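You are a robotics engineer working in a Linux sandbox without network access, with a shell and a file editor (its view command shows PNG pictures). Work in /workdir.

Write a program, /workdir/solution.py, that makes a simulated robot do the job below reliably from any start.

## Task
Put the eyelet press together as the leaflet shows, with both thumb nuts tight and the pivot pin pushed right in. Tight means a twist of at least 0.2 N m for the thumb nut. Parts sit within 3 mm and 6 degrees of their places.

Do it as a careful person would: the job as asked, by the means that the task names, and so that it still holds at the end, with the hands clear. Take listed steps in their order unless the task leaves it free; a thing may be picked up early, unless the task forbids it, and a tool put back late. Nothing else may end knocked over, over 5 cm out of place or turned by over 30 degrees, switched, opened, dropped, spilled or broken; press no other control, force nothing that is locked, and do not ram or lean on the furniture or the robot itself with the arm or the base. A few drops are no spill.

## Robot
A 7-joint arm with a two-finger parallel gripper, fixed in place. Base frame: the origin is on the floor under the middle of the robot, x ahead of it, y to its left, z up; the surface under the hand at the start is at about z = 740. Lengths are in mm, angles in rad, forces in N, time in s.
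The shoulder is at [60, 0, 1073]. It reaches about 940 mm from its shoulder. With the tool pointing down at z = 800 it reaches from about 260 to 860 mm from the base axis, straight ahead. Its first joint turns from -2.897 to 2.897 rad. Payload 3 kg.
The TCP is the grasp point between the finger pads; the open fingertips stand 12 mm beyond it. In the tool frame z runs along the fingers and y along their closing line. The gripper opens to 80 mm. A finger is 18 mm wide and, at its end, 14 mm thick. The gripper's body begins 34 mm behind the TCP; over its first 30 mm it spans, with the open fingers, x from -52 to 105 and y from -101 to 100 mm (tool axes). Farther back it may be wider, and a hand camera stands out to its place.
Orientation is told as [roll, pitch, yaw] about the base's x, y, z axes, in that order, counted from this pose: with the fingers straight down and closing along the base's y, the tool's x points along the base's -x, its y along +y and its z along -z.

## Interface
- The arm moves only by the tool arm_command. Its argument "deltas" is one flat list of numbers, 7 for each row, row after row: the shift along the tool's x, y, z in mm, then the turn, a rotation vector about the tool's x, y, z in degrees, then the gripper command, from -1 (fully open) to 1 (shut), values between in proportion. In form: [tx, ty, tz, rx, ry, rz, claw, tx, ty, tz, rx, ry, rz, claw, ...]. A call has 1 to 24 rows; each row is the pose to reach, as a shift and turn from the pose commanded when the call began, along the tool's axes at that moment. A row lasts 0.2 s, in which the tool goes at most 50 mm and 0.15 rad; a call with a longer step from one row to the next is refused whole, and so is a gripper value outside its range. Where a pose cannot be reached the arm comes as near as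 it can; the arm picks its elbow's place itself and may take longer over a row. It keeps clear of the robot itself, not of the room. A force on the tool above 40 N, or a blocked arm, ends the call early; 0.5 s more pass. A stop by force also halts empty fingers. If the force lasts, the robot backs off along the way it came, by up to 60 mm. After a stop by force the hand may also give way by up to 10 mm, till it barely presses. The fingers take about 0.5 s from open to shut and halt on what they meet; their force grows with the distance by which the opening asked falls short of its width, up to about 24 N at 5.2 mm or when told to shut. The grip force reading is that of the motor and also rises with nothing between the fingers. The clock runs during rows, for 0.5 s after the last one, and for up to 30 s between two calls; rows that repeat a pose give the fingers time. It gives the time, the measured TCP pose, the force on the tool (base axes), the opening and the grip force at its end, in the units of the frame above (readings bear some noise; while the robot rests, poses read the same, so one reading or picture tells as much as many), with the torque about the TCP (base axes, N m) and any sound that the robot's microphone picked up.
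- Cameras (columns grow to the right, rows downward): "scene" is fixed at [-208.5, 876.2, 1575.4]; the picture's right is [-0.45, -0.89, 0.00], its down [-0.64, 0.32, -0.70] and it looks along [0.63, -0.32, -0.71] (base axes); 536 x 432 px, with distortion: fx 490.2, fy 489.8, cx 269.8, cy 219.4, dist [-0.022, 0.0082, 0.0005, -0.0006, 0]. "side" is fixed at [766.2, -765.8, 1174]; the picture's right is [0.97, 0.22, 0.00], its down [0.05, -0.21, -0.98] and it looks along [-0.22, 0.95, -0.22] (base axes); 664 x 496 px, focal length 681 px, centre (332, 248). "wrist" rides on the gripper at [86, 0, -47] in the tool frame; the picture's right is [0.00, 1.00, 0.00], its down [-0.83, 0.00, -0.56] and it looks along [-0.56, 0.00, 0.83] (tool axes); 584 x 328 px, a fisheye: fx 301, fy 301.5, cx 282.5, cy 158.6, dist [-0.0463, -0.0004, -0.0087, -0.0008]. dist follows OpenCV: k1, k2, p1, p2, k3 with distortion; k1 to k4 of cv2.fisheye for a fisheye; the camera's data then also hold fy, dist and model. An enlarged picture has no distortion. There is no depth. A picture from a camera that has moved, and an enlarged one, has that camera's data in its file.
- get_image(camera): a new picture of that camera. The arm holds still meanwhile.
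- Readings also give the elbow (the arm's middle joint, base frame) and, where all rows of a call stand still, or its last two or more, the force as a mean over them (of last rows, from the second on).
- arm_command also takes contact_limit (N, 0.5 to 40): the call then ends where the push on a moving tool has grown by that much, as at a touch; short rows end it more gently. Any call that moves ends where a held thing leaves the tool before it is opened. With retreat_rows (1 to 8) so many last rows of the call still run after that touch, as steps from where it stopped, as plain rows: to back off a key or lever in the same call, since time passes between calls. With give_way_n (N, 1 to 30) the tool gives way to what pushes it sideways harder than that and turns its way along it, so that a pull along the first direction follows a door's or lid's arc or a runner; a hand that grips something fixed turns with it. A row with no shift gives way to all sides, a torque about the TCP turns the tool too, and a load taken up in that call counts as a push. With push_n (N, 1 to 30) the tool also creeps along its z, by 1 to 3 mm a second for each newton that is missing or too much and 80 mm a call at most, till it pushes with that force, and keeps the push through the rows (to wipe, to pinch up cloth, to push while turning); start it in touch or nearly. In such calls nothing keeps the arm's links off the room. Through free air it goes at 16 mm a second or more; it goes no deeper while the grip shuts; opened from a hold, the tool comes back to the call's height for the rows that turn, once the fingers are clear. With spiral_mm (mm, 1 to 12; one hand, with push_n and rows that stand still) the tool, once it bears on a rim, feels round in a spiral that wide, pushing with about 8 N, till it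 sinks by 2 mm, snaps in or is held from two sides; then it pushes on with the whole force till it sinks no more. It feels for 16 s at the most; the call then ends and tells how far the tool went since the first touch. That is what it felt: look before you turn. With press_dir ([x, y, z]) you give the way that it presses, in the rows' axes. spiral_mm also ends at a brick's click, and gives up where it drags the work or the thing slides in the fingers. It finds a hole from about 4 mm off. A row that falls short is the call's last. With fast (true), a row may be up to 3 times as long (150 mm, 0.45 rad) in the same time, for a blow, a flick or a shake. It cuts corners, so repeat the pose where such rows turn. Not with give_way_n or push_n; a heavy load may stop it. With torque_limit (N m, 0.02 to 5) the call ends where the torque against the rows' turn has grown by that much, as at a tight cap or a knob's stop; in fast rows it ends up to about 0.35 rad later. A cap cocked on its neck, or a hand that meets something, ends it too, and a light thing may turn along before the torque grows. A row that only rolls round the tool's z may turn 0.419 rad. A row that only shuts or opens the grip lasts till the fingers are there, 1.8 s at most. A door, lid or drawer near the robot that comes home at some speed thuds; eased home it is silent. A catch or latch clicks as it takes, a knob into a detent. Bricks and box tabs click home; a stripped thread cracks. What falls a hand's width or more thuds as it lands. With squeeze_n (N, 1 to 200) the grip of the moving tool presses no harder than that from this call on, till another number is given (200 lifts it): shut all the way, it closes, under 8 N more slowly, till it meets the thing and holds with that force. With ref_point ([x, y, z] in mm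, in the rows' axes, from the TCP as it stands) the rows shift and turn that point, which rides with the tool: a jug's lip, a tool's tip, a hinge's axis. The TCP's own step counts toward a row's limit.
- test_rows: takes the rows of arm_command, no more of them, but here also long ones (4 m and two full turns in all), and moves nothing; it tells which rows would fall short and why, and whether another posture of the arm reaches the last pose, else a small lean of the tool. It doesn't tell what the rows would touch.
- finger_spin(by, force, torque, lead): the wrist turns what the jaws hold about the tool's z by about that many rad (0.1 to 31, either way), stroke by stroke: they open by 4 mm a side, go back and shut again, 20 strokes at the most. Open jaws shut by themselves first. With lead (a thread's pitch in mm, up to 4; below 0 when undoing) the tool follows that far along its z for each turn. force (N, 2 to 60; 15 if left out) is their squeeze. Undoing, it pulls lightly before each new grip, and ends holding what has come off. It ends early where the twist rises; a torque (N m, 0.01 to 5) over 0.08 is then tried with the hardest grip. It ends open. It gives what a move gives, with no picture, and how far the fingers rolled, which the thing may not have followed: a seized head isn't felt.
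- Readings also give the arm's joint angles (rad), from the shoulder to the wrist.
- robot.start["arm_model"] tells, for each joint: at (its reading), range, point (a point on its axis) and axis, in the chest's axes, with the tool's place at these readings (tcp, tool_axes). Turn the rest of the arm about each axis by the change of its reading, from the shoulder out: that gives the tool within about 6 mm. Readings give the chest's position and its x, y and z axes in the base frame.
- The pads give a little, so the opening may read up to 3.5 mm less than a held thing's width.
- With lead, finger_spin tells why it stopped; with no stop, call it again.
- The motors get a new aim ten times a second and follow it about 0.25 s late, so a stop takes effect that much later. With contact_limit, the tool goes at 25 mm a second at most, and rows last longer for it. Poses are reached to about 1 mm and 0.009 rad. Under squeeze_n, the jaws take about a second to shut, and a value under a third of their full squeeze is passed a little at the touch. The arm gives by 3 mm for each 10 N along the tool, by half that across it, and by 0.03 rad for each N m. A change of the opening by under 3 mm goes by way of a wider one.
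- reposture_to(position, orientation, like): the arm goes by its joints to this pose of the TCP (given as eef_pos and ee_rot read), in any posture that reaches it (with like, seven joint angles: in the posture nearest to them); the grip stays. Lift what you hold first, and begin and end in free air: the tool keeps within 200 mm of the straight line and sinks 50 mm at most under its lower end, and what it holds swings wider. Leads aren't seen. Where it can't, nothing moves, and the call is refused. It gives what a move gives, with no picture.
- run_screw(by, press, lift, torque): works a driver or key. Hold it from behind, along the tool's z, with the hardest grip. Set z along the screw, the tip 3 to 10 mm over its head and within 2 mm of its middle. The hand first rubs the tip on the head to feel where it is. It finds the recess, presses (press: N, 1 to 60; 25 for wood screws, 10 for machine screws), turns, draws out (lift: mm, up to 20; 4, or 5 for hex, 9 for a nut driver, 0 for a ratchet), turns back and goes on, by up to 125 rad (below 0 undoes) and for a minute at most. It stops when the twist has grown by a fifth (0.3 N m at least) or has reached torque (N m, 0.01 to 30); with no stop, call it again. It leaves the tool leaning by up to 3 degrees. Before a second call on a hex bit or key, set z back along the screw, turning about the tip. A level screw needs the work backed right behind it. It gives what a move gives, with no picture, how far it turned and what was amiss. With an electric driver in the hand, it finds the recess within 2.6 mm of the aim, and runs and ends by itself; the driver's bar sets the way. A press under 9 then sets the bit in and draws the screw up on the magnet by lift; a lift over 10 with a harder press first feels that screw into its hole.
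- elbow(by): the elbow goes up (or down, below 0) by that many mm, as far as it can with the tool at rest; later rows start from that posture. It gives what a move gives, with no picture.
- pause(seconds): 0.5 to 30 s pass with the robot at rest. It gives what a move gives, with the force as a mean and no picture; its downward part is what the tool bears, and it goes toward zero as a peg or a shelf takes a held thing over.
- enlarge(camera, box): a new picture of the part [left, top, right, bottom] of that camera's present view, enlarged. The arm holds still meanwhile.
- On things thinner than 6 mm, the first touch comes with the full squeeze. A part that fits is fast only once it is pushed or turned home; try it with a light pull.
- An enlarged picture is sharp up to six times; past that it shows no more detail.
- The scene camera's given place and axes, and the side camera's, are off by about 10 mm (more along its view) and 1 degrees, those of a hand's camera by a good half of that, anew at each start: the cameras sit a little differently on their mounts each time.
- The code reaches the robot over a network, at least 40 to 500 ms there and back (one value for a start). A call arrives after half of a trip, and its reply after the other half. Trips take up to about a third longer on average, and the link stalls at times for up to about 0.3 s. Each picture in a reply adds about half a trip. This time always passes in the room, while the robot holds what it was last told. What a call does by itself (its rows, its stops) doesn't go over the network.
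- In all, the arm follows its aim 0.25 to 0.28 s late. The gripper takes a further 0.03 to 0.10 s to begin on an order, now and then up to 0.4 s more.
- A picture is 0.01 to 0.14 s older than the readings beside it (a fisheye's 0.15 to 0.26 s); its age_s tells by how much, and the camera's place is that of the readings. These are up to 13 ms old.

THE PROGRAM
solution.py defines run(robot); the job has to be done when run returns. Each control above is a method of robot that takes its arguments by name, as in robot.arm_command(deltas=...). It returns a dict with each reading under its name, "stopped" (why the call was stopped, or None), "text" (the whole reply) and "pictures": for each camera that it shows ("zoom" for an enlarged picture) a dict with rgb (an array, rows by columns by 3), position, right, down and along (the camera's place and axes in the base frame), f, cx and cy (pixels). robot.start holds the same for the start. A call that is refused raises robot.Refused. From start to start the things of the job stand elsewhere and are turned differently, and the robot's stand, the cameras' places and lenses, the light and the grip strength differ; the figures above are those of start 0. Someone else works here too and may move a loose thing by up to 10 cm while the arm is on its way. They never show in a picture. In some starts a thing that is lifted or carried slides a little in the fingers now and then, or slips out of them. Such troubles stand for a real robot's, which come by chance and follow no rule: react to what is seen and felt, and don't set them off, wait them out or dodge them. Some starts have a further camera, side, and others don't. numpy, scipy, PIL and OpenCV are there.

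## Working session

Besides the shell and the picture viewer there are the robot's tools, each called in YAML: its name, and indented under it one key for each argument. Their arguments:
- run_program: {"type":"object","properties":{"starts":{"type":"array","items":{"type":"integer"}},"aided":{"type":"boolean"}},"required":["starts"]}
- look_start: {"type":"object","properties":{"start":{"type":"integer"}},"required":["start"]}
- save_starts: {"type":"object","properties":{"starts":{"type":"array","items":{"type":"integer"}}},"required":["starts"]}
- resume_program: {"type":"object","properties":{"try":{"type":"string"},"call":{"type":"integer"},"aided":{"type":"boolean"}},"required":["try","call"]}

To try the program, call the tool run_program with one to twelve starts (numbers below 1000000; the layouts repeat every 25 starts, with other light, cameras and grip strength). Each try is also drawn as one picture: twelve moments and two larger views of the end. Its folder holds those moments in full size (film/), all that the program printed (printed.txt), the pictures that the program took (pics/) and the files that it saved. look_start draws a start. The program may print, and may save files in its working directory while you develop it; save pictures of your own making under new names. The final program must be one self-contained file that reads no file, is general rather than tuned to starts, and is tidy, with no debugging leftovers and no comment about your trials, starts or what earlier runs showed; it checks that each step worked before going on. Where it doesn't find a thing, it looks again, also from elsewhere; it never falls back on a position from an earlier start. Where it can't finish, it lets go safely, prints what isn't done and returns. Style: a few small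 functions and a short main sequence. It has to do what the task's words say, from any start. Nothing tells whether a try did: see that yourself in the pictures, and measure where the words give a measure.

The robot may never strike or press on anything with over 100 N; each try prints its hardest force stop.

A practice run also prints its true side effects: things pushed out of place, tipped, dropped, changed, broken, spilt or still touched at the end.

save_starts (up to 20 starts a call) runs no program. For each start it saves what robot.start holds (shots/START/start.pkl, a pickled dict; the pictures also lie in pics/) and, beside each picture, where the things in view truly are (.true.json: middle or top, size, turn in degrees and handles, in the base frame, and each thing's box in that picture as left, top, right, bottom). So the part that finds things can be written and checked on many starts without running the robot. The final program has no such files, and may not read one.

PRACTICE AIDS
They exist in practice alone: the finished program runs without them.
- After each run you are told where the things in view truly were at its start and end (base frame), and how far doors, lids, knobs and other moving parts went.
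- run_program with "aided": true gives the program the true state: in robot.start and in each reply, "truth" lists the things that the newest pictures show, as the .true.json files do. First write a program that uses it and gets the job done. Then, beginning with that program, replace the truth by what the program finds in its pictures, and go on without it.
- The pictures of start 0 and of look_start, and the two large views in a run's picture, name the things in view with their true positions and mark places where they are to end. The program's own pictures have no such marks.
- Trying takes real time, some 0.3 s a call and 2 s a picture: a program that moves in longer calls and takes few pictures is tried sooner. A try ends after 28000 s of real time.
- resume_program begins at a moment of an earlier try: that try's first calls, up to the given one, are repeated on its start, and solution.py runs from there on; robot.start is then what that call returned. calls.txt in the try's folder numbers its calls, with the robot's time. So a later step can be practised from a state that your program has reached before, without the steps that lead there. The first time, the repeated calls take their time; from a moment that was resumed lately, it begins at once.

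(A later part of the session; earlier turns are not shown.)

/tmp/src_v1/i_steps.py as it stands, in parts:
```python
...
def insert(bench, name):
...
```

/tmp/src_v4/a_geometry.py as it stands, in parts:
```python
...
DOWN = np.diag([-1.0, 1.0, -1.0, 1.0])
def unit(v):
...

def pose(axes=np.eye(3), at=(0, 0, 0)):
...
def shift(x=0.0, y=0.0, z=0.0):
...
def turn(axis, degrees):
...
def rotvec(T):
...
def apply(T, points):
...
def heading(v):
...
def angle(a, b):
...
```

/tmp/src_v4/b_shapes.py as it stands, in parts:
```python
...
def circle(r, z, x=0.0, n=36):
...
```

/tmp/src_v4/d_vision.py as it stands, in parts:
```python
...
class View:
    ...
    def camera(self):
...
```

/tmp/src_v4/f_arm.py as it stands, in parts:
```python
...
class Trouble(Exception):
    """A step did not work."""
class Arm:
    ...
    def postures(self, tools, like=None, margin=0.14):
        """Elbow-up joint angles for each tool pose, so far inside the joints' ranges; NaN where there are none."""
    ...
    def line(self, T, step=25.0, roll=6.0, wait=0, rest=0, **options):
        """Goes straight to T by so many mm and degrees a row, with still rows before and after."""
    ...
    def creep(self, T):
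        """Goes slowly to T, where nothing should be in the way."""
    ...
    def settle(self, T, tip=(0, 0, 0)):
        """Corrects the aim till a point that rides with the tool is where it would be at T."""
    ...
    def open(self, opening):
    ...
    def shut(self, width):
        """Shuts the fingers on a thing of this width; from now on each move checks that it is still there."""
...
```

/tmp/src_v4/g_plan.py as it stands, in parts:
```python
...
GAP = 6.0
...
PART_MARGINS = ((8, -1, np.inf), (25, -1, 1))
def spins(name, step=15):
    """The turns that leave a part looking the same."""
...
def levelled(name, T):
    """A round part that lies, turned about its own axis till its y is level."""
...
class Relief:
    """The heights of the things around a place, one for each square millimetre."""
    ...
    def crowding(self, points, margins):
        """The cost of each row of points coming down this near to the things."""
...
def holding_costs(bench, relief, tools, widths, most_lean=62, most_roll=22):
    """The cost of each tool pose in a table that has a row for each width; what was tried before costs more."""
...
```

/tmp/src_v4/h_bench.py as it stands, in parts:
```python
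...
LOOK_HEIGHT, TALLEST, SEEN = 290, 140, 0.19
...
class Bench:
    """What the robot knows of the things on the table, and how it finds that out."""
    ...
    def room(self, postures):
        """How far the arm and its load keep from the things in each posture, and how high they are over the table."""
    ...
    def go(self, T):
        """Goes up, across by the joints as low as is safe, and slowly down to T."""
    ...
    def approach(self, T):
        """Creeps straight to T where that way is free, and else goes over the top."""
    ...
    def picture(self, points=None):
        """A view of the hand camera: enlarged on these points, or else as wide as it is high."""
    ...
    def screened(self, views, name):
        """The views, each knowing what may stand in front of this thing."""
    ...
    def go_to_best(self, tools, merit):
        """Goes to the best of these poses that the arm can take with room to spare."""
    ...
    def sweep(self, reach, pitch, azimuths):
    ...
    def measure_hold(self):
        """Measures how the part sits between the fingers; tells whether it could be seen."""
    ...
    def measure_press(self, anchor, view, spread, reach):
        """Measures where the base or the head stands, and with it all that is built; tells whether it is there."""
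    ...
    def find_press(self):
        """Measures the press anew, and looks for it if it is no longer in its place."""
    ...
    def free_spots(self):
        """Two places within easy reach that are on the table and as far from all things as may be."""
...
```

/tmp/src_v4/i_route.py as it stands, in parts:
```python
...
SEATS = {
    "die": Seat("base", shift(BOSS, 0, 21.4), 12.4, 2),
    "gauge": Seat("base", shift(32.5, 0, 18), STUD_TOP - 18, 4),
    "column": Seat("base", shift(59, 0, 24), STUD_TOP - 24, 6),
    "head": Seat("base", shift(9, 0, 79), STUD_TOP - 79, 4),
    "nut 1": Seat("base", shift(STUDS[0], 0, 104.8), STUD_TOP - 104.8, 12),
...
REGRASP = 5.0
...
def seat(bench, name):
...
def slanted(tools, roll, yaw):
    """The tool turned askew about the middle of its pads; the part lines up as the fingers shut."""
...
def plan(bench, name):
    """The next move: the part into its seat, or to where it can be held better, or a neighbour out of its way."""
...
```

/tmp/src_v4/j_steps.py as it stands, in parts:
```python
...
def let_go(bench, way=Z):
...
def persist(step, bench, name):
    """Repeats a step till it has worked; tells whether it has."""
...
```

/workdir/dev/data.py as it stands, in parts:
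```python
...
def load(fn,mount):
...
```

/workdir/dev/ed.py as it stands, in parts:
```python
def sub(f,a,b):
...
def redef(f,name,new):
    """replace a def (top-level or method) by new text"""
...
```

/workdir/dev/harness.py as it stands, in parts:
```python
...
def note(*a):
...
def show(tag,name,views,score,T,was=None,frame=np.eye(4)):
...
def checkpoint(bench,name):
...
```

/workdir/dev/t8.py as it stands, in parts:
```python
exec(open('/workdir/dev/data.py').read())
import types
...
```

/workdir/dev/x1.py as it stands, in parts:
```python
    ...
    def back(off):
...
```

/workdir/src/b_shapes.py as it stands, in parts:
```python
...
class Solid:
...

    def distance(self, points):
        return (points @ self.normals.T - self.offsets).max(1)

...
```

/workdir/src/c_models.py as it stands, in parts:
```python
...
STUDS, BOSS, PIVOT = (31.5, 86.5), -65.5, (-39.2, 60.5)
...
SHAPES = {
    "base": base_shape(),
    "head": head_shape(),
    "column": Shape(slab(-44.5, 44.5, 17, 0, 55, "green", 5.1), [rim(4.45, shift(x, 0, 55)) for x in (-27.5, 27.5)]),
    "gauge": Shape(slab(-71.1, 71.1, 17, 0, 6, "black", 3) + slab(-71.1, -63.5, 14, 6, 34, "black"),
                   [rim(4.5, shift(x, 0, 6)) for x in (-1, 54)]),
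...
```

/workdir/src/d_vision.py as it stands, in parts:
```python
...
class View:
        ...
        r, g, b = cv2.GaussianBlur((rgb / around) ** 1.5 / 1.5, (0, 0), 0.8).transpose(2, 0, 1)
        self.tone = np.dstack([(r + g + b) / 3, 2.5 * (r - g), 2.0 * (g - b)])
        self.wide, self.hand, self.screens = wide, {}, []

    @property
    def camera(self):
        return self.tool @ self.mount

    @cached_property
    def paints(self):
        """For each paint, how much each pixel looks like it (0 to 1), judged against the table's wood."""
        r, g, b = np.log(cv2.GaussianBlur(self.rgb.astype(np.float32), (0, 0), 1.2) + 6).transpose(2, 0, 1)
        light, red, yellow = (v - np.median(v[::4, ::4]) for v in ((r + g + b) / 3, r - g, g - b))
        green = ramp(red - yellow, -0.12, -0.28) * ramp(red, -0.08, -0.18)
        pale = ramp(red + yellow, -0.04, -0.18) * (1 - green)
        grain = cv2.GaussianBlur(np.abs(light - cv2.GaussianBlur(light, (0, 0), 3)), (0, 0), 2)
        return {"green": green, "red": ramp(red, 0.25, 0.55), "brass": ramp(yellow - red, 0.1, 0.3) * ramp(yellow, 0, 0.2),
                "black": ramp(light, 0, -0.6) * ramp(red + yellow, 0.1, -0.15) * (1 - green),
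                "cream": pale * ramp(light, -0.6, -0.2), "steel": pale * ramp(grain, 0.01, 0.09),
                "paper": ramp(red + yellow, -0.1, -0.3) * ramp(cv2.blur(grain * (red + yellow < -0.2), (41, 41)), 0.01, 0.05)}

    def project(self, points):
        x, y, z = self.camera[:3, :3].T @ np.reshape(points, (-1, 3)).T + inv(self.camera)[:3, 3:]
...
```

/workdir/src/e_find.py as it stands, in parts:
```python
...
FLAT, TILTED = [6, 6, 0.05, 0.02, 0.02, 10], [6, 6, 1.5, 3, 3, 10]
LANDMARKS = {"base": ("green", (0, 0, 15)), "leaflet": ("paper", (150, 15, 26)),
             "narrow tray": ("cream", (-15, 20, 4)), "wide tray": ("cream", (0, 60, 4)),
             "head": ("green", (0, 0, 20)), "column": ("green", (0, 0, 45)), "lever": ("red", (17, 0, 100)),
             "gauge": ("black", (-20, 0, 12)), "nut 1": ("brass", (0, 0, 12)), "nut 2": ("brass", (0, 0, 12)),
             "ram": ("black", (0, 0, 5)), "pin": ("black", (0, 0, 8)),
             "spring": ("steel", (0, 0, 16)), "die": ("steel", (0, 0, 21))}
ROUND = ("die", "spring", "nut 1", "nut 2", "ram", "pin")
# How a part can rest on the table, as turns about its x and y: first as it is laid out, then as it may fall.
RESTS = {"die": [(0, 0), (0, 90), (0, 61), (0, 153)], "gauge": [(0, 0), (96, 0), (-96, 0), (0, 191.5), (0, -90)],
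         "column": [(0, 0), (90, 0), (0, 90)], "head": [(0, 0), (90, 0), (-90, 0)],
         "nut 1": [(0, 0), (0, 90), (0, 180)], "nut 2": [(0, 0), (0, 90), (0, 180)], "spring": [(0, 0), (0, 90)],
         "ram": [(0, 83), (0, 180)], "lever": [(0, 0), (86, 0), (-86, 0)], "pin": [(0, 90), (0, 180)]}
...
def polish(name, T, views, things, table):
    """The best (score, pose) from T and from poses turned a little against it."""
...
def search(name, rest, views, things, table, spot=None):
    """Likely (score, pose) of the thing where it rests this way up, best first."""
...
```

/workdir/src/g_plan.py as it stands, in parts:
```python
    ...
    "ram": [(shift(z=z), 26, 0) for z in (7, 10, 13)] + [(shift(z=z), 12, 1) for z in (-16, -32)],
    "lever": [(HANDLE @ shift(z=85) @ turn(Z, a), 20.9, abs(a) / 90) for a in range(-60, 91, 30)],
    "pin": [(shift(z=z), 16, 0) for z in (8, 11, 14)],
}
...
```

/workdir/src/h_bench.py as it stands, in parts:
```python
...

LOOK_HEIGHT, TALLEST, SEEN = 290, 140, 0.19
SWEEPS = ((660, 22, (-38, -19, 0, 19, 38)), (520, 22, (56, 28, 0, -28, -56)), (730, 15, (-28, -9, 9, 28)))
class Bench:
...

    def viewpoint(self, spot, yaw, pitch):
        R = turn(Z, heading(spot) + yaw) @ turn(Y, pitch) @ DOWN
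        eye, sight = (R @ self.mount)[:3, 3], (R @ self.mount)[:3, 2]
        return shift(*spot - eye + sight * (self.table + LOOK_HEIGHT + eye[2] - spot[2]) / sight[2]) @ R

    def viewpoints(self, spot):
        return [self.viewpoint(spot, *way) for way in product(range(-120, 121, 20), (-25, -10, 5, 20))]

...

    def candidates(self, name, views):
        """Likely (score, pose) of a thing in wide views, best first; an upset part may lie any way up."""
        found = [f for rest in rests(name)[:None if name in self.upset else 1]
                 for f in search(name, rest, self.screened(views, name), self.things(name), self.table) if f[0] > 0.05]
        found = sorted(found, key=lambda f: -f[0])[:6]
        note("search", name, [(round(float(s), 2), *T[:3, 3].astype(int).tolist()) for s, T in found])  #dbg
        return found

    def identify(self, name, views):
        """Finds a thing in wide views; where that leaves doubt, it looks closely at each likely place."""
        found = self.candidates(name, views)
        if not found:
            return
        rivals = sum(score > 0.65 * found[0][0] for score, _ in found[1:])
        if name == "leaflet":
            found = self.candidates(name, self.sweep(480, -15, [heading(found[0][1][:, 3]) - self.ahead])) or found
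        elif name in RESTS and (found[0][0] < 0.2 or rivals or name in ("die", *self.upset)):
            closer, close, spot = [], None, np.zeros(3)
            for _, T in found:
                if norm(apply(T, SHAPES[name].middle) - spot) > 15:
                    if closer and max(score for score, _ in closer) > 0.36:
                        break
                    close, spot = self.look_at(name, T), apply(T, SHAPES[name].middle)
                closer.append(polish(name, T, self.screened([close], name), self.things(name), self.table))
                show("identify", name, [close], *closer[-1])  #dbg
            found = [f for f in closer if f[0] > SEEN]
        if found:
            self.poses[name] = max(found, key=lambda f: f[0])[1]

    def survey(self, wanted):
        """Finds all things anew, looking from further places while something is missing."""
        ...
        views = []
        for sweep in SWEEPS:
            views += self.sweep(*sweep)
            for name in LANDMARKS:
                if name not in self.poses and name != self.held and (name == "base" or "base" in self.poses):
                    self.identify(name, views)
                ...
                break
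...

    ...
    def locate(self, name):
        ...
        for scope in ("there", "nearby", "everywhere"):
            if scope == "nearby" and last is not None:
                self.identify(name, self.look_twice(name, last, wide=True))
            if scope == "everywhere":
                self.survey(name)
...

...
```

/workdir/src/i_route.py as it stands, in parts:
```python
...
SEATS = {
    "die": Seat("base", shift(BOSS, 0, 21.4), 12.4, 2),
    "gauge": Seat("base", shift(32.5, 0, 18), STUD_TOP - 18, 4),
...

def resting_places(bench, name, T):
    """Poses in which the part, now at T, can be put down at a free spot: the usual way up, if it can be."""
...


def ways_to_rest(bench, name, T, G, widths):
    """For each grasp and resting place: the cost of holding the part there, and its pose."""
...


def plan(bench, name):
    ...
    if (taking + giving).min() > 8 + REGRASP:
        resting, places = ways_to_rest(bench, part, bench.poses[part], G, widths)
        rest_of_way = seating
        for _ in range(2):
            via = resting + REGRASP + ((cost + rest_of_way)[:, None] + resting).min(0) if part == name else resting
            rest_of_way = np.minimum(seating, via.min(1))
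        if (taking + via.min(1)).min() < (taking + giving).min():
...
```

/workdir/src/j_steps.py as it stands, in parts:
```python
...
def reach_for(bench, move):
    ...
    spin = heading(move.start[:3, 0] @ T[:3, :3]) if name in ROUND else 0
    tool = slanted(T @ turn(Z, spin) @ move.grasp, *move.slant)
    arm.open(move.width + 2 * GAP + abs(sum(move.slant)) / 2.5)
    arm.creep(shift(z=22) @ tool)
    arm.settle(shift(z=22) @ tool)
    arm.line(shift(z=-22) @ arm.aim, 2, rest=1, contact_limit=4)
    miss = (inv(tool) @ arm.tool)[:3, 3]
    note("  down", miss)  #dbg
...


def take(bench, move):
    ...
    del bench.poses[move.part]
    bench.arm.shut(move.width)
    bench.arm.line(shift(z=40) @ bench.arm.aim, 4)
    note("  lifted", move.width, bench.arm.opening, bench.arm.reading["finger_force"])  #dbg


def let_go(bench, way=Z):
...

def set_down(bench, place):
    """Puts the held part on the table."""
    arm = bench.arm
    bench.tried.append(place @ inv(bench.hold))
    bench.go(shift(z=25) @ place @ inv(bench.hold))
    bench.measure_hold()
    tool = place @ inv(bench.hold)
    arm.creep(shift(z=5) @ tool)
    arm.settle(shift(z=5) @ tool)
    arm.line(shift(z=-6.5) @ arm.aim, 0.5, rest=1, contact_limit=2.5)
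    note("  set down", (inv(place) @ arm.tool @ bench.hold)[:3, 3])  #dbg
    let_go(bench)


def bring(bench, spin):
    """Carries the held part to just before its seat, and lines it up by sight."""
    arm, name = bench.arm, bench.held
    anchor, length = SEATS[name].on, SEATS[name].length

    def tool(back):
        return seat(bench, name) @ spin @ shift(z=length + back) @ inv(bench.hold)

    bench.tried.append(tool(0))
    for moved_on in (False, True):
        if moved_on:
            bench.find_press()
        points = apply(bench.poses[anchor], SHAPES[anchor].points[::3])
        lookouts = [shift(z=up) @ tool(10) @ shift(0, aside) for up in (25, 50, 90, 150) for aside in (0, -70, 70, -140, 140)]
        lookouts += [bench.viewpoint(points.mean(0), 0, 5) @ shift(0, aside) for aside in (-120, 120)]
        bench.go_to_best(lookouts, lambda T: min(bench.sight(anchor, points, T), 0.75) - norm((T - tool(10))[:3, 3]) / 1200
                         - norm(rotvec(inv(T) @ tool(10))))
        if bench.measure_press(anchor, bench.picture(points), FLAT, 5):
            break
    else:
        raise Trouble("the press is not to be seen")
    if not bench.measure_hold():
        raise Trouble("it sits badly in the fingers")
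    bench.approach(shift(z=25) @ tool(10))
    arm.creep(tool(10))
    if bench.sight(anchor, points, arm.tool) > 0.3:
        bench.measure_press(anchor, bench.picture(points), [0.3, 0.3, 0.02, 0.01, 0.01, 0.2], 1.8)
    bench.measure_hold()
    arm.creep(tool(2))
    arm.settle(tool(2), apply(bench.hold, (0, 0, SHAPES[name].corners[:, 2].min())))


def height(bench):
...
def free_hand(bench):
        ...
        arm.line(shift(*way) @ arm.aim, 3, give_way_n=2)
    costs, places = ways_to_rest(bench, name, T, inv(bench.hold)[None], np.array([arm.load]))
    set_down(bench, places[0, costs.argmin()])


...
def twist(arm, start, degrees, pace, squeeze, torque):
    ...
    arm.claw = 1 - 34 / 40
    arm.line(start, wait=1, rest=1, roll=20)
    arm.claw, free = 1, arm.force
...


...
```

View /workdir/start0/pics/000_scene.png

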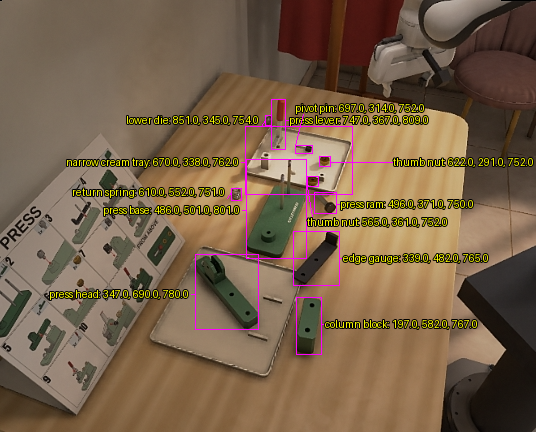

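```bash
cd /workdir && cp -r src /tmp/src_v5 && cat > /tmp/e1.py <<'E'
import sys; sys.path.insert(0,'/workdir/dev')
from ed import *
sub('h_','LOOK_HEIGHT, TALLEST, SEEN = 290, 140, 0.19','FAR, NEAR, TALLEST = 290, 185, 140\nSEEN, LIKELY, SURE = 0.19, 0.23, 0.36')
redef('h_','viewpoint','''
    def viewpoint(self, spot, yaw, pitch, height=FAR):
        R = turn(Z, heading(spot) + yaw) @ turn(Y, pitch) @ DOWN
        eye, sight = (R @ self.mount)[:3, 3], (R @ self.mount)[:3, 2]
        return shift(*spot - eye + sight * (self.table + height + eye[2] - spot[2]) / sight[2]) @ R
''')
redef('h_','viewpoints','''
    def viewpoints(self, spot, heights=(FAR,)):
        return [self.viewpoint(spot, *way) for way in product(range(-120, 121, 20), (-25, -10, 5, 20), heights)]
''')
redef('h_','look_at','''
    def look_at(self, name, T, unlike=None, wide=False, margin=0):
        """Goes to where the thing shows best, from another side than in the view given, and takes a picture."""
        points = apply(T, SHAPES[name].points[::3])
        spot = points.mean(0)

        def merit(tool):
            eye = apply(tool, self.mount[:3, 3])
            apart = 0 if unlike is None else min(angle(eye - spot, unlike.camera[:3, 3] - spot), 45)
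            slant = abs(angle(eye - spot, Z) - 29) + abs(angle(tool[:2, 0], -spot[:2]) - 55) / 4
            return apart / 100 + self.sight(name, points, tool) - slant / 300 - tool[2, 3] / 700

        small = name in ROUND and not wide and spot[2] < self.table + 60
        self.go_to_best(self.viewpoints(spot, (FAR, NEAR)[:1 + small]), merit)
        return self.picture(None if wide else np.concatenate(points[:, None] + circle(margin, 0, n=8)))
''')
redef('h_','identify','''
    def inspect(self, name, found):
        """Looks closely at the likely places of a part till one is beyond doubt; gives the (score, pose) that hold."""
        middle, things, closer = SHAPES[name].middle, self.things(name), []
        while found and not any(score > SURE for score, _ in closer):
            spot = apply(found[0][1], middle)
            here = [norm(apply(T, middle) - spot) < 15 for _, T in found]
            views = self.screened([self.look_at(name, found[0][1], margin=6)], name)
            there = [polish(name, T, views, things, self.table) for (_, T), near in zip(found, here) if near]
            for rest in rests(name) if name in self.upset else ():
                there += search(name, rest, views, things, self.table, spot)
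            closer.append(max(there, key=lambda f: f[0]))
            show("identify", name, views, *closer[-1])  #dbg
            found = [f for f, near in zip(found, here) if not near]
        return [f for f in closer if f[0] > (LIKELY if name in self.upset else SEEN)]

    def identify(self, name, views):
        """Finds a thing in wide views; where that leaves doubt, it looks more closely."""
        found = self.candidates(name, views)
        rivals = sum(score > 0.65 * found[0][0] for score, _ in found[1:])
        if found and name == "leaflet":
            found = self.candidates(name, self.sweep(480, -15, [heading(found[0][1][:, 3]) - self.ahead])) or found
        elif found and name in RESTS and (found[0][0] < 0.2 or rivals or name in ("die", "spring", *self.upset)):
            found = self.inspect(name, found)
        if found:
            self.poses[name] = max(found, key=lambda f: f[0])[1]
''')
redef('h_','candidates','''
    def candidates(self, name, views):
        """Likely (score, pose) of a thing in wide views, best first; an upset part may lie any way up."""
        found = [f for rest in rests(name)[:None if name in self.upset else 1]
                 for f in search(name, rest, self.screened(views, name), self.things(name), self.table) if f[0] > 0.05]
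        found = sorted(found, key=lambda f: -f[0])[:10]
        note("search", name, [(round(float(s), 2), *T[:3, 3].astype(int).tolist()) for s, T in found])  #dbg
        return found
''')
sub('h_','            for name in LANDMARKS:\n','            for name in sorted(LANDMARKS, key=lambda name: name in self.upset):\n')
sub('h_','''            if scope == "nearby" and last is not None:
''','''            if scope == "nearby" and last is not None:
                self.upset.add(name)
''')
sub('j_','''    tool = slanted(T @ turn(Z, spin) @ move.grasp, *move.slant)
    arm.open(move.width + 2 * GAP + abs(sum(move.slant)) / 2.5)
    arm.creep(shift(z=22) @ tool)
    arm.settle(shift(z=22) @ tool)
    arm.line(shift(z=-22) @ arm.aim, 2, rest=1, contact_limit=4)
''','''    square = T @ turn(Z, spin) @ move.grasp
    tool, up = slanted(square, *move.slant), 22 * unit(Z - square[:3, 1] * square[2, 1])
    arm.open(move.width + 2 * GAP + abs(sum(move.slant)) / 2.5)
    arm.creep(shift(*up) @ tool)
    arm.settle(shift(*up) @ tool)
    arm.line(shift(*-up) @ arm.aim, 2, rest=1, contact_limit=4)
''')
sub('j_','''    bench.arm.shut(move.width)
''','''    bench.arm.shut(move.width)
    if bench.arm.opening > move.width + 1.5:
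        let_go(bench)
        raise Trouble("it did not come square between the fingers")
''')
redef('j_','set_down','''
def set_down(bench, place):
    """Lowers the held part onto the table till it touches, and lets go."""
    arm = bench.arm
    bench.tried.append(place @ inv(bench.hold))
    bench.go(shift(z=70) @ place @ inv(bench.hold))
    bench.measure_hold()
    tool = place @ inv(bench.hold)
    if arm.line(shift(z=5) @ tool, 4, rest=1, contact_limit=5):
        arm.settle(shift(z=5) @ tool)
    arm.line(shift(z=tool[2, 3] - arm.tool[2, 3] - 1.5) @ arm.aim, 0.5, rest=1, contact_limit=2.5)
    note("  set down", (inv(place) @ arm.tool @ bench.hold)[:3, 3])  #dbg
    let_go(bench)
''')
redef('j_','bring','''
def bring(bench, spin):
    """Carries the held part to just before its seat, and lines it up by sight."""
    arm, name = bench.arm, bench.held
    anchor, length = SEATS[name].on, SEATS[name].length

    def tool(back):
        return seat(bench, name) @ spin @ shift(z=length + back) @ inv(bench.hold)

    def points():
        return apply(bench.poses[anchor], SHAPES[anchor].points[::3])

    def merit(T):
        sight, way = bench.sight(anchor, points(), T), inv(T) @ tool(10)
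        return min(sight, 0.75) - 2 * (sight < 0.25) - norm(way[:3, 3]) / 1200 - 0.6 * norm(rotvec(way))

    bench.tried.append(tool(0))
    lookouts = [shift(z=up) @ tool(10) @ shift(0, aside) for up in (25, 50, 90, 150) for aside in (0, -70, 70, -140, 140)]
    lookouts += [bench.viewpoint(points().mean(0), yaw, 5) @ shift(0, aside) for yaw in (-60, 0, 60) for aside in (-120, 120)]
    bench.go_to_best(lookouts, merit)
    if not bench.measure_press(anchor, bench.picture(points()), FLAT, 5):
        bench.find_press()
    if not bench.measure_hold():
        raise Trouble("it sits badly in the fingers")
    bench.approach(shift(z=25) @ tool(10))
    arm.creep(tool(10))
    if bench.sight(anchor, points(), arm.tool) > 0.3:
        bench.measure_press(anchor, bench.picture(points()), [0.3, 0.3, 0.02, 0.01, 0.01, 0.2], 1.8)
    bench.measure_hold()
    arm.creep(tool(2))
    arm.settle(tool(2), apply(bench.hold, (0, 0, SHAPES[name].corners[:, 2].min())))
''')
sub('j_','arm.line(start, wait=1, rest=1, roll=20)','arm.line(start, wait=1, rest=1, roll=8 if arm.reading["stopped"] else 20)')
sub('i_','shift(BOSS, 0, 21.4), 12.4, 2)','shift(BOSS, 0, 21.4), 12.4, 5)')
E
python /tmp/e1.py; cat dev/t8.py; python dev/sum.py 019_start25 40; python dev/sum.py 019_start26 20
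```

```text
exec(open('/workdir/dev/data.py').read())
import types
FO=pickle.load(open('/workdir/dev/found.pkl','rb'))
if len(sys.argv)>2: note=lambda *a:print(*[round(float(x),1) if isinstance(x,float) else x for x in a])
for s in eval(sys.argv[1]):
    st=pickle.load(open(f'/workdir/shots/{s}/start.pkl','rb'));b=Bench(types.SimpleNamespace(start=st));b.poses={n:levelled(n,T) for n,T in FO[s].items()};b.table=b.poses['base'][2,3];line='';t0=time.time()
    b.on_table += [p for name, T in b.poses.items() for p in apply(T, SHAPES[name].corners[::3])]
    line+=str([(int(norm(T[:2,3])),int(distance(b.things(),T[None,:3,3]+2*Z)[0])) for T in b.free_spots()])
    for n in SEATS:
        for k in range(4):
            try: m=plan(b,n)
            except Trouble: line+=f' {n.upper()}-NONE';break
            B=seat(b,n)@m.goal if m.to_seat else m.goal
            l=angle(slanted(m.start@m.grasp,*m.slant)[:3,2],-Z),angle((B@m.grasp)[:3,2],-Z)
            if max(l)>25 or not m.to_seat or any(m.slant) or k: line+=f" {m.part[:3]}{'' if m.to_seat else '>T'}{'S%d,%d'%m.slant if any(m.slant) else ''}({l[0]:.0f},{l[1]:.0f})"
            b.poses[m.part]=levelled(m.part,B)
            if m.to_seat: break
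        b.poses[n]=seat(b,n);b.built.append(n)
    print(s,line,round(time.time()-t0),flush=True)
## 019_start25 862 2321s end real 3317 | last: ['pin'] 
   40 110s plan lever table cost 2.06 0.09 0.08 slant (0, 0) at [ 18.61 0. 116.65] z [ 0.17 0. -0.98] x [ 0.98 -0. 0.17]
   44 136s plan lever table cost 2.06 0.09 0.08 slant (0, 0) at [ 18.61 0. 116.65] z [ 0.17 0. -0.98] x [ 0.98 -0. 0.17]
   78 242s > REFUSED reposture_to it found no way there; nothing moved {'position': [439.9142090199883, 548.2597046816749, 959.818675
   162 445s TROUBLE column it is not in the fingers
   167 456s [29] locate column score 0.04 moved [0.83 0.39 0. ] [-0. 0. -4.43]
   177 483s plan column table cost 5.75 1.99 14.26 slant (0, 0) at [ 35.93 -10.3 27.5 ] z [-0.64 0.77 -0. ] x [-0.77 -0.64 0. ]
   188 537s TROUBLE column the fingers did not get round it
   194 549s plan column table cost 5.74 3.14 14.86 slant (0, 0) at [ 35.5 -10.6 27.5] z [-0.5 0.87 -0. ] x [ 0.87 0.5 -0. ]
   204 602s TROUBLE column the fingers did not get round it
   210 618s plan column table cost 6.27 4.57 13.23 slant (0, 0) at [ 42.43 -15.07 27.5 ] z [-0.77 0.64 -0. ] x [-0.64 -0.77 0. ]
   218 667s TROUBLE column the fingers did not get round it
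   224 678s plan column table cost 5.84 3.65 16.16 slant (0, 0) at [-36.5 12.33 27.5 ] z [ 0.5 -0.87 0. ] x [ 0.87 0.5 -0. ]
   235 731s TROUBLE column the fingers did not get round it
   241 744s plan column table cost 5.74 5.81 14.86 slant (0, 0) at [ 35.5 -10.6 27.5] z [-0.5 0.87 -0. ] x [ 0.87 0.5 -0. ]
   251 796s TROUBLE column the fingers did not get round it
   257 812s plan column table cost 5.75 7.69 13.39 slant (0, 0) at [-36.3 -9.93 27.5 ] z [ 0.77 0.64 -0. ] x [ 0.64 -0.77 -0. ]
   268 864s TROUBLE column the fingers did not get round it
   275 877s plan column table cost 6.51 7.13 13.41 slant (0, 0) at [43.96 16.36 27.5 ] z [-0.77 -0.64 0. ] x [-0.64 0.77 -0. ]
   288 936s TROUBLE column it is not in the fingers
   295 948s [47] locate column score 0.05 moved [ 4.58 -5.39 -0.31] [ 1.84 -0.46 1.71]
   305 974s plan column table cost 5.8 1.01 13.96 slant (0, 0) at [-41.07 0.43 27.5 ] z [ 0.64 -0.77 0. ] x [ 0.77 0.64 -0. ]
   308 1014s [53] last column score 0.01 moved [0.36 0.27 0.15] [0.06 0.1 0.93]
   308 1014s TROUBLE column it is no longer where it was
   313 1023s [54] locate column score 0.01 moved [-3.19 -0.4 -0.5 ] [-0.26 -0.02 -4.65]
   323 1048s plan column table cost 5.75 1.31 14.14 slant (0, 0) at [35.93 10.3 27.5 ] z [-0.64 -0.77 0. ] x [-0.77 0.64 -0. ]
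   403 1288s > REFUSED reposture_to it found no way there; nothing moved {'position': [590.4397460787822, 593.9924771002626, 989.8186
   411 1313s [70] hold head score 0.43 moved [0.17 0.01 3.12] [-0.06 -0.2 -0.07]
   440 1389s TROUBLE nut 1 it is not in the fingers
   754 2078s [101] hold ram score 0.45 moved [-4.41 0.29 1.95] [-0.28 -6.34 0.24]
## 019_start26 702 1496s end real 2426 | last: ['pin'] 
   122 265s plan column table cost 1.73 5.33 9.09 slant (-20, 0) at [ 0. 0. 50.] z [ 0. 0. -1.] x [-1. 0. 0.]
   129 309s TROUBLE column the fingers did not get round it
   135 318s [23] locate column score 0.0 moved [-2.24 -0.92 0.04] [-0. 0. 1.74]
   154 360s TROUBLE column it is not in the fingers
   160 372s [29] locate column score 0.13 moved [-2.7 0.01 -0.01] [ 0. -0. 3.36]
   190 445s TROUBLE column something is in the way
   286 655s [52] last nut 1 score 0.55 moved [1.46 2.39 0. ] [ 0. -0. -0.45]
   554 1174s plan ram table cost 3.23 0.17 14.82 slant (0, 0) at [ -7. 0. -16.] z [1. 0. 0.] x [ 0. 0. -1.]
   597 1287s [80] hold ram score 0.48 moved [-2.2 0.19 2.96] [-0.16 -4.4 0.21]
```

```bash
cd /workdir && cat > /tmp/e2.py <<'E'
import sys; sys.path.insert(0,'/workdir/dev')
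from ed import *
redef('e_','rests','''
def grounded(name, T):
    return shift(z=-apply(T, SHAPES[name].corners)[:, 2].min()) @ T


def rests(name):
    return [grounded(name, turn(X, x) @ turn(Y, y)) for x, y in RESTS[name]] if name in RESTS else [np.eye(4)]
''')
sub('b_','''    def distance(self, points):
        return np.min([np.full''','''    @cached_property
    def centroid(self):
        points = self.middle + self.half * np.array(list(product(np.linspace(-0.97, 0.97, 30), repeat=3)))
        return points[self.distance(points) < 0].mean(0)

    def distance(self, points):
        return np.min([np.full''')
redef('i_','resting_places','''
@cache
def tipped(name, way_up, fingers):
    """A resting pose, tipped to bring fingers that point this way more upright, but only so far that it falls back."""
    rest = rests(name)[way_up]
    pointing = rest[:3, :3] @ fingers
    axis, wish = unit(np.cross(pointing, -Z)), int(np.clip(angle(pointing, -Z) - 33, 0, 45) / 5)
    poses = [grounded(name, turn(axis, 5 * k) @ rest) for k in range(wish + 3)]
    rising = np.cumprod(np.diff([apply(T, SHAPES[name].centroid)[2] for T in poses[1:]]) > 0).sum()
    return poses[max(rising - 1, 0)]
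''')
redef('i_','ways_to_rest','''
def ways_to_rest(bench, name, G, widths, ways_up, may_tip):
    """For each grasp, and each way to rest at a free spot: the cost of holding the part there, and its pose."""
    spots = np.array([spot @ turn(Z, heading(spot[:, 3]) + yaw) for spot in bench.free_spots() for yaw in range(0, 360, 45)])
    relief = Relief(bench.things(name), bench.table, spots[:, :3, 3].mean(0), 700)
    costs, places = [], []
    for k in ways_up:
        rest = rests(name)[k]
        local = np.array([[(tipped(name, k, tuple((S @ g)[:3, 2].round(2))) if may_tip else rest) @ S
                           for S in spins(name, 180)] for g in G])
        cost = holding_costs(bench, relief, spots[:, None] @ (local @ G[:, None])[:, None], widths)
        cost += relief.crowding(np.array([apply(spot @ rest, SHAPES[name].points) for spot in spots]), PART_MARGINS)[:, None]
        costs.append(cost.min(2))
        places.append(spots @ local[np.arange(len(G))[:, None], cost.argmin(2)])
    return np.concatenate(costs, 1), np.concatenate(places, 1)
''')
sub('i_','''        resting, places = ways_to_rest(bench, part, bench.poses[part], G, widths)
        rest_of_way = seating
        for _ in range(2):
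            via = resting + REGRASP + ((cost + rest_of_way)[:, None] + resting).min(0) if part == name else resting
''','''        fallen = angle(rests(part)[0][2, :3], levelled(part, bench.poses[part])[2, :3]) > 40 and part not in ("ram", "pin")
        ways_up = range(len(RESTS[part]) if fallen else 1)
        putting, places = ways_to_rest(bench, part, G, widths, ways_up, fallen)
        retaking = ways_to_rest(bench, part, G, widths, ways_up, False)[0] if fallen else putting
        rest_of_way = seating
        for _ in range(3):
            via = putting + REGRASP + ((cost + rest_of_way)[:, None] + retaking).min(0) if part == name else putting
''')
sub('j_','ways_to_rest(bench, name, T, inv(bench.hold)[None], np.array([arm.load]))','ways_to_rest(bench, name, inv(bench.hold)[None], np.array([arm.load]), range(len(RESTS[name])), True)')
E
python /tmp/e2.py
cat > dev/t20.py <<'E'
"""all rests of all parts: does the planner get them to the seat?"""
exec(open('/workdir/dev/data.py').read())
import types
FO=pickle.load(open('/workdir/dev/found.pkl','rb'))
if len(sys.argv)>3: note=lambda *a:print(*[round(float(x),1) if isinstance(x,float) else x for x in a])
for s in eval(sys.argv[1]):
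    rng=np.random.default_rng(s)
    st=pickle.load(open(f'/workdir/shots/{s}/start.pkl','rb'));b=Bench(types.SimpleNamespace(start=st));b.poses={n:levelled(n,T) for n,T in FO[s].items()};b.table=b.poses['base'][2,3]
    b.on_table += [p for name, T in b.poses.items() for p in apply(T, SHAPES[name].corners[::3])]
    for n in SEATS:
        p0=b.poses[n][:3,3].copy()
        for r,rest in enumerate(rests(n)):
            if r==0 and n not in('ram','pin') or n=='nut 2' or len(sys.argv)>2 and sys.argv[2]!='all' and n not in sys.argv[2]: continue
            for tries in range(999):
                T=shift(*p0[:2]+rng.normal(0,30+tries/3,2),b.table)@turn(Z,rng.uniform(0,360))@rest
                if distance(b.things(n),apply(T,SHAPES[n].points)).min()>5: break
            b.poses[n]=levelled(n,T);line='';t0=time.time()
            for k in range(5):
                try: m=plan(b,n)
                except Trouble: line+=f' NONE';break
                B=seat(b,n)@m.goal if m.to_seat else m.goal
                l=angle(slanted(m.start@m.grasp,*m.slant)[:3,2],-Z),angle((B@m.grasp)[:3,2],-Z)
                line+=f" {m.part[:3]}{'S%d,%d'%m.slant if any(m.slant) else ''}(w{m.width:.0f} {l[0]:.0f},{l[1]:.0f})"
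                if m.to_seat: break
                c=[(angle((R@S)[2,:3],B[2,:3]),j,(R@S)[2,:3]) for j,R in enumerate(rests(m.part)) for S in spins(m.part,180)];a,j,up=min(c,key=lambda c:c[0])
                u=B[:3,:3]@up;B=shift(*B[:2,3],b.table)@grounded(m.part,turn(unit(np.cross(u,Z)),a)@pose(B[:3,:3]))
                line+=f'>{RESTS[m.part][j]}t{a:.0f}'
                b.poses[m.part]=levelled(m.part,B)
            print(s,n,RESTS[n][r],int(norm(T[:2,3])),line,round(time.time()-t0),'s',flush=True)
        b.poses[n]=seat(b,n);b.built.append(n)
E
export OMP_NUM_THREADS=1; (timeout 550 python dev/t20.py "[3]" > /tmp/a.txt 2>&1 & timeout 550 python dev/t20.py "[13]" > /tmp/b.txt 2>&1; wait); cat /tmp/a.txt /tmp/b.txt
```

```text
3 die (0, 90) 565  die(w20 0,29)>(0, 61)t0 die(w20 31,30) 19 s
3 die (0, 61) 523  die(w20 41,20) 3 s
3 die (0, 153) 576  die(w20 19,35)>(0, 90)t15 die(w20 50,40) 18 s
3 gauge (96, 0) 629  gau(w8 16,35)>(0, 0)t45 gau(w28 10,10) 43 s
3 gauge (-96, 0) 602  gau(w8 16,35)>(0, 0)t45 gau(w28 10,10) 43 s
3 gauge (0, 191.5) 645  gau(w34 18,45)>(0, -90)t15 gau(w34 50,40) 44 s
3 gauge (0, -90) 586  gau(w34 50,40) 1 s
3 column (90, 0) 776  col(w55 30,55)>(0, 90)t5 col(w34 30,60) 74 s
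3 column (0, 90) 811  col(w34 30,60) 2 s
3 head (90, 0) 560  hea(w40 30,35)>(0, 0)t25 hea(w34 20,20) 23 s
3 head (-90, 0) 606  hea(w40 20,70) 18 s
3 nut 1 (0, 90) 628  nutS0,20(w26 10,45)>(0, 0)t45 nut(w26 0,0) 8 s
3 nut 1 (0, 180) 512  nut(w26 20,55)>(0, 90)t15 nut(w26 20,35)>(0, 0)t35 nut(w26 0,0) 14 s
3 spring (0, 90) 717  spr(w23 40,50) 2 s
3 ram (0, 83) 672  ram(w12 17,17)>(0, 83)t0 ram(w26 33,50) 14 s
3 ram (0, 180) 666  NONE 8 s
3 lever (86, 0) 821  lev(w21 24,24)>(86, 0)t0 lev(w21 46,41) 23 s
3 lever (-86, 0) 827  levS-10,0(w21 35,34)>(-86, 0)t0 lev(w21 36,51) 23 s
3 pin (0, 90) 784  pin(w16 10,31) 6 s
3 pin (0, 180) 740  NONE 6 s
13 die (0, 90) 866  die(w20 14,19)>(0, 61)t0 die(w20 31,30) 20 s
13 die (0, 61) 851  die(w20 13,60) 3 s
13 die (0, 153) 889  die(w20 17,35)>(0, 90)t25 die(w20 20,9)>(0, 61)t0 die(w20 31,30) 35 s
13 gauge (96, 0) 649  gau(w8 6,45)>(0, 0)t45 gau(w28 0,0) 49 s
13 gauge (-96, 0) 629  gau(w8 16,35)>(0, 0)t45 gau(w28 0,0) 47 s
13 gauge (0, 191.5) 658  gau(w34 29,35)>(0, -90)t15 gau(w34 20,35)>(0, 0)t35 gau(w28 10,10) 90 s
13 gauge (0, -90) 680  gau(w34 20,35)>(0, 0)t35 gau(w28 0,0) 44 s
13 column (90, 0) 754  col(w55 40,45)>(0, 90)t5 col(w34 50,40) 80 s
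13 column (0, 90) 757  col(w34 50,40) 3 s
13 head (90, 0) 587  hea(w40 30,60) 4 s
13 head (-90, 0) 761  hea(w40 20,35)>(0, 0)t35 hea(w34 10,10) 22 s
13 nut 1 (0, 90) 568  nut(w26 18,35)>(0, 0)t45 nut(w26 0,0) 8 s
13 nut 1 (0, 180) 591  nut(w26 20,55)>(0, 90)t15 nut(w26 11,35)>(0, 0)t45 nut(w26 0,0) 14 s
13 spring (0, 90) 853  spr(w23 18,45)>(0, 0)t35 spr(w23 10,10) 15 s
13 ram (0, 83) 898  ram(w26 16,13)>(0, 83)t0 ram(w26 53,30) 21 s
13 ram (0, 180) 893  NONE 10 s
13 lever (86, 0) 935  NONE 26 s
13 lever (-86, 0) 935  NONE 24 s
13 pin (0, 90) 747  pin(w16 10,18) 4 s
13 pin (0, 180) 850  NONE 6 s
```

```bash
cd /workdir && cat > /tmp/e3.py <<'E'
import sys; sys.path.insert(0,'/workdir/dev')
from ed import *
sub('i_',' > 40 and part not in ("ram", "pin")',' > 40')
sub('i_','        costs.append(cost.min(2))\n','        costs.append(cost.min(2) + 1.5 * k)\n')
sub('g_','''for a in range(-60, 91, 30)],''','''for a in range(-60, 91, 30)]
             + [(shift(6, 0, 45) @ turn(Y, 11.5) @ turn(Z, 90), 13.5, 6)],''')
sub('e_','first as it is laid out, then as it may fall.','as it is laid out, then as it may fall, firmest first.')
E
python /tmp/e3.py
cat > dev/chaos.py <<'E'

_take, _dropped = take, set()
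def take(bench, move):
    _take(bench, move)
    arm = bench.arm
    rng = np.random.default_rng(int(abs(arm.aim[0, 3]) * 1000))
    if move.part in _dropped or rng.random() > CHAOS.get(move.part, 0.5):
        _dropped.add(move.part)
        return
    _dropped.add(move.part)
    h, tilt = rng.choice([0, 20, 60, 120]), rng.choice([-1, 1]) * rng.uniform(10, 40)
    T = shift(z=h) @ arm.aim @ turn(Y, tilt * (0.5 if move.part in ("head", "gauge") and h < 50 else 1)) @ turn(X, rng.uniform(-1, 1) * min(h / 3, 25))
    q = arm.postures([T], arm.joints, 0.05)
    if not np.isfinite(q[0, 0]) or bench.room(q)[0][0] < 10:
        T = shift(z=h) @ arm.aim
    arm.line(shift(z=h) @ arm.aim, 10)
    arm.line(T)
    note("TROUBLE CHAOS drop", move.part, h, tilt)
    arm.open(80)
    arm.shut(move.width)
CHAOS = {"die": 0.6, "gauge": 0.3, "column": 0.4, "head": 0.5, "nut 1": 0.5, "spring": 0.6, "ram": 0.5, "lever": 0.7, "pin": 0.5}
def run(robot):
    bench = Bench(robot)
    for name in SEATS:
        checkpoint(bench, name)
        if name in bench.built or name == "nut 2": continue
        if not persist(put_in, bench, name):
            note("TROUBLE FAILED", name)
            print("Not done:", name)
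            if name in ("gauge", "column", "head", "lever"): break
            continue
        bench.built.append(name)
    persist(withdraw, bench, "hand")
E
export OMP_NUM_THREADS=1; (timeout 550 python dev/t20.py "[3]" die,ram,pin,lever > /tmp/a.txt 2>&1 & timeout 550 python dev/t20.py "[13]" die,ram,pin,lever > /tmp/b.txt 2>&1; wait); cat /tmp/a.txt /tmp/b.txt;  python build.py dev extra=dev/chaos.py
```

```text
3 die (0, 90) 565  die(w20 20,70) 16 s
3 die (0, 61) 523  die(w20 41,20) 3 s
3 die (0, 153) 576  die(w20 19,35)>(0, 90)t15 die(w20 50,40) 19 s
3 ram (0, 83) 687  ram(w12 17,17)>(0, 83)t0 ram(w26 43,40) 14 s
3 ram (0, 180) 727  ram(w12 20,37)>(0, 83)t40 ram(w26 33,50) 23 s
3 lever (86, 0) 862  lev(w21 46,41) 4 s
3 lever (-86, 0) 860  levS-10,0(w14 18,14)>(-86, 0)t0 lev(w21 36,51) 28 s
3 pin (0, 90) 545  pin(w16 20,36) 4 s
3 pin (0, 180) 739  pin(w16 10,35)>(0, 90)t45 pin(w16 20,36) 15 s
13 die (0, 90) 866  die(w20 14,19)>(0, 61)t0 die(w20 31,30) 20 s
13 die (0, 61) 851  die(w20 13,60) 3 s
13 die (0, 153) 889  die(w20 17,35)>(0, 90)t25 die(w20 21,70) 35 s
13 ram (0, 83) 926  NONE 21 s
13 ram (0, 180) 910  ram(w12 20,37)>(0, 83)t40 ram(w26 53,30) 30 s
13 lever (86, 0) 878  NONE 30 s
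13 lever (-86, 0) 894  NONE 28 s
13 pin (0, 90) 801  pin(w16 14,10)>(0, 90)t0 pin(w16 30,33) 11 s
13 pin (0, 180) 789  pin(w16 10,35)>(0, 90)t45 pin(w16 10,18) 16 s
1614 lines
```

```bash
cd /workdir && python - <<'E'
import sys; sys.path.insert(0,'/workdir/dev')
from ed import *
sub('i_','cost.min(2) + 1.5 * k)','cost.min(2) + 1.5 * k ** 2)')
E
python build.py dev extra=dev/chaos.py
```

```text
1614 lines
```

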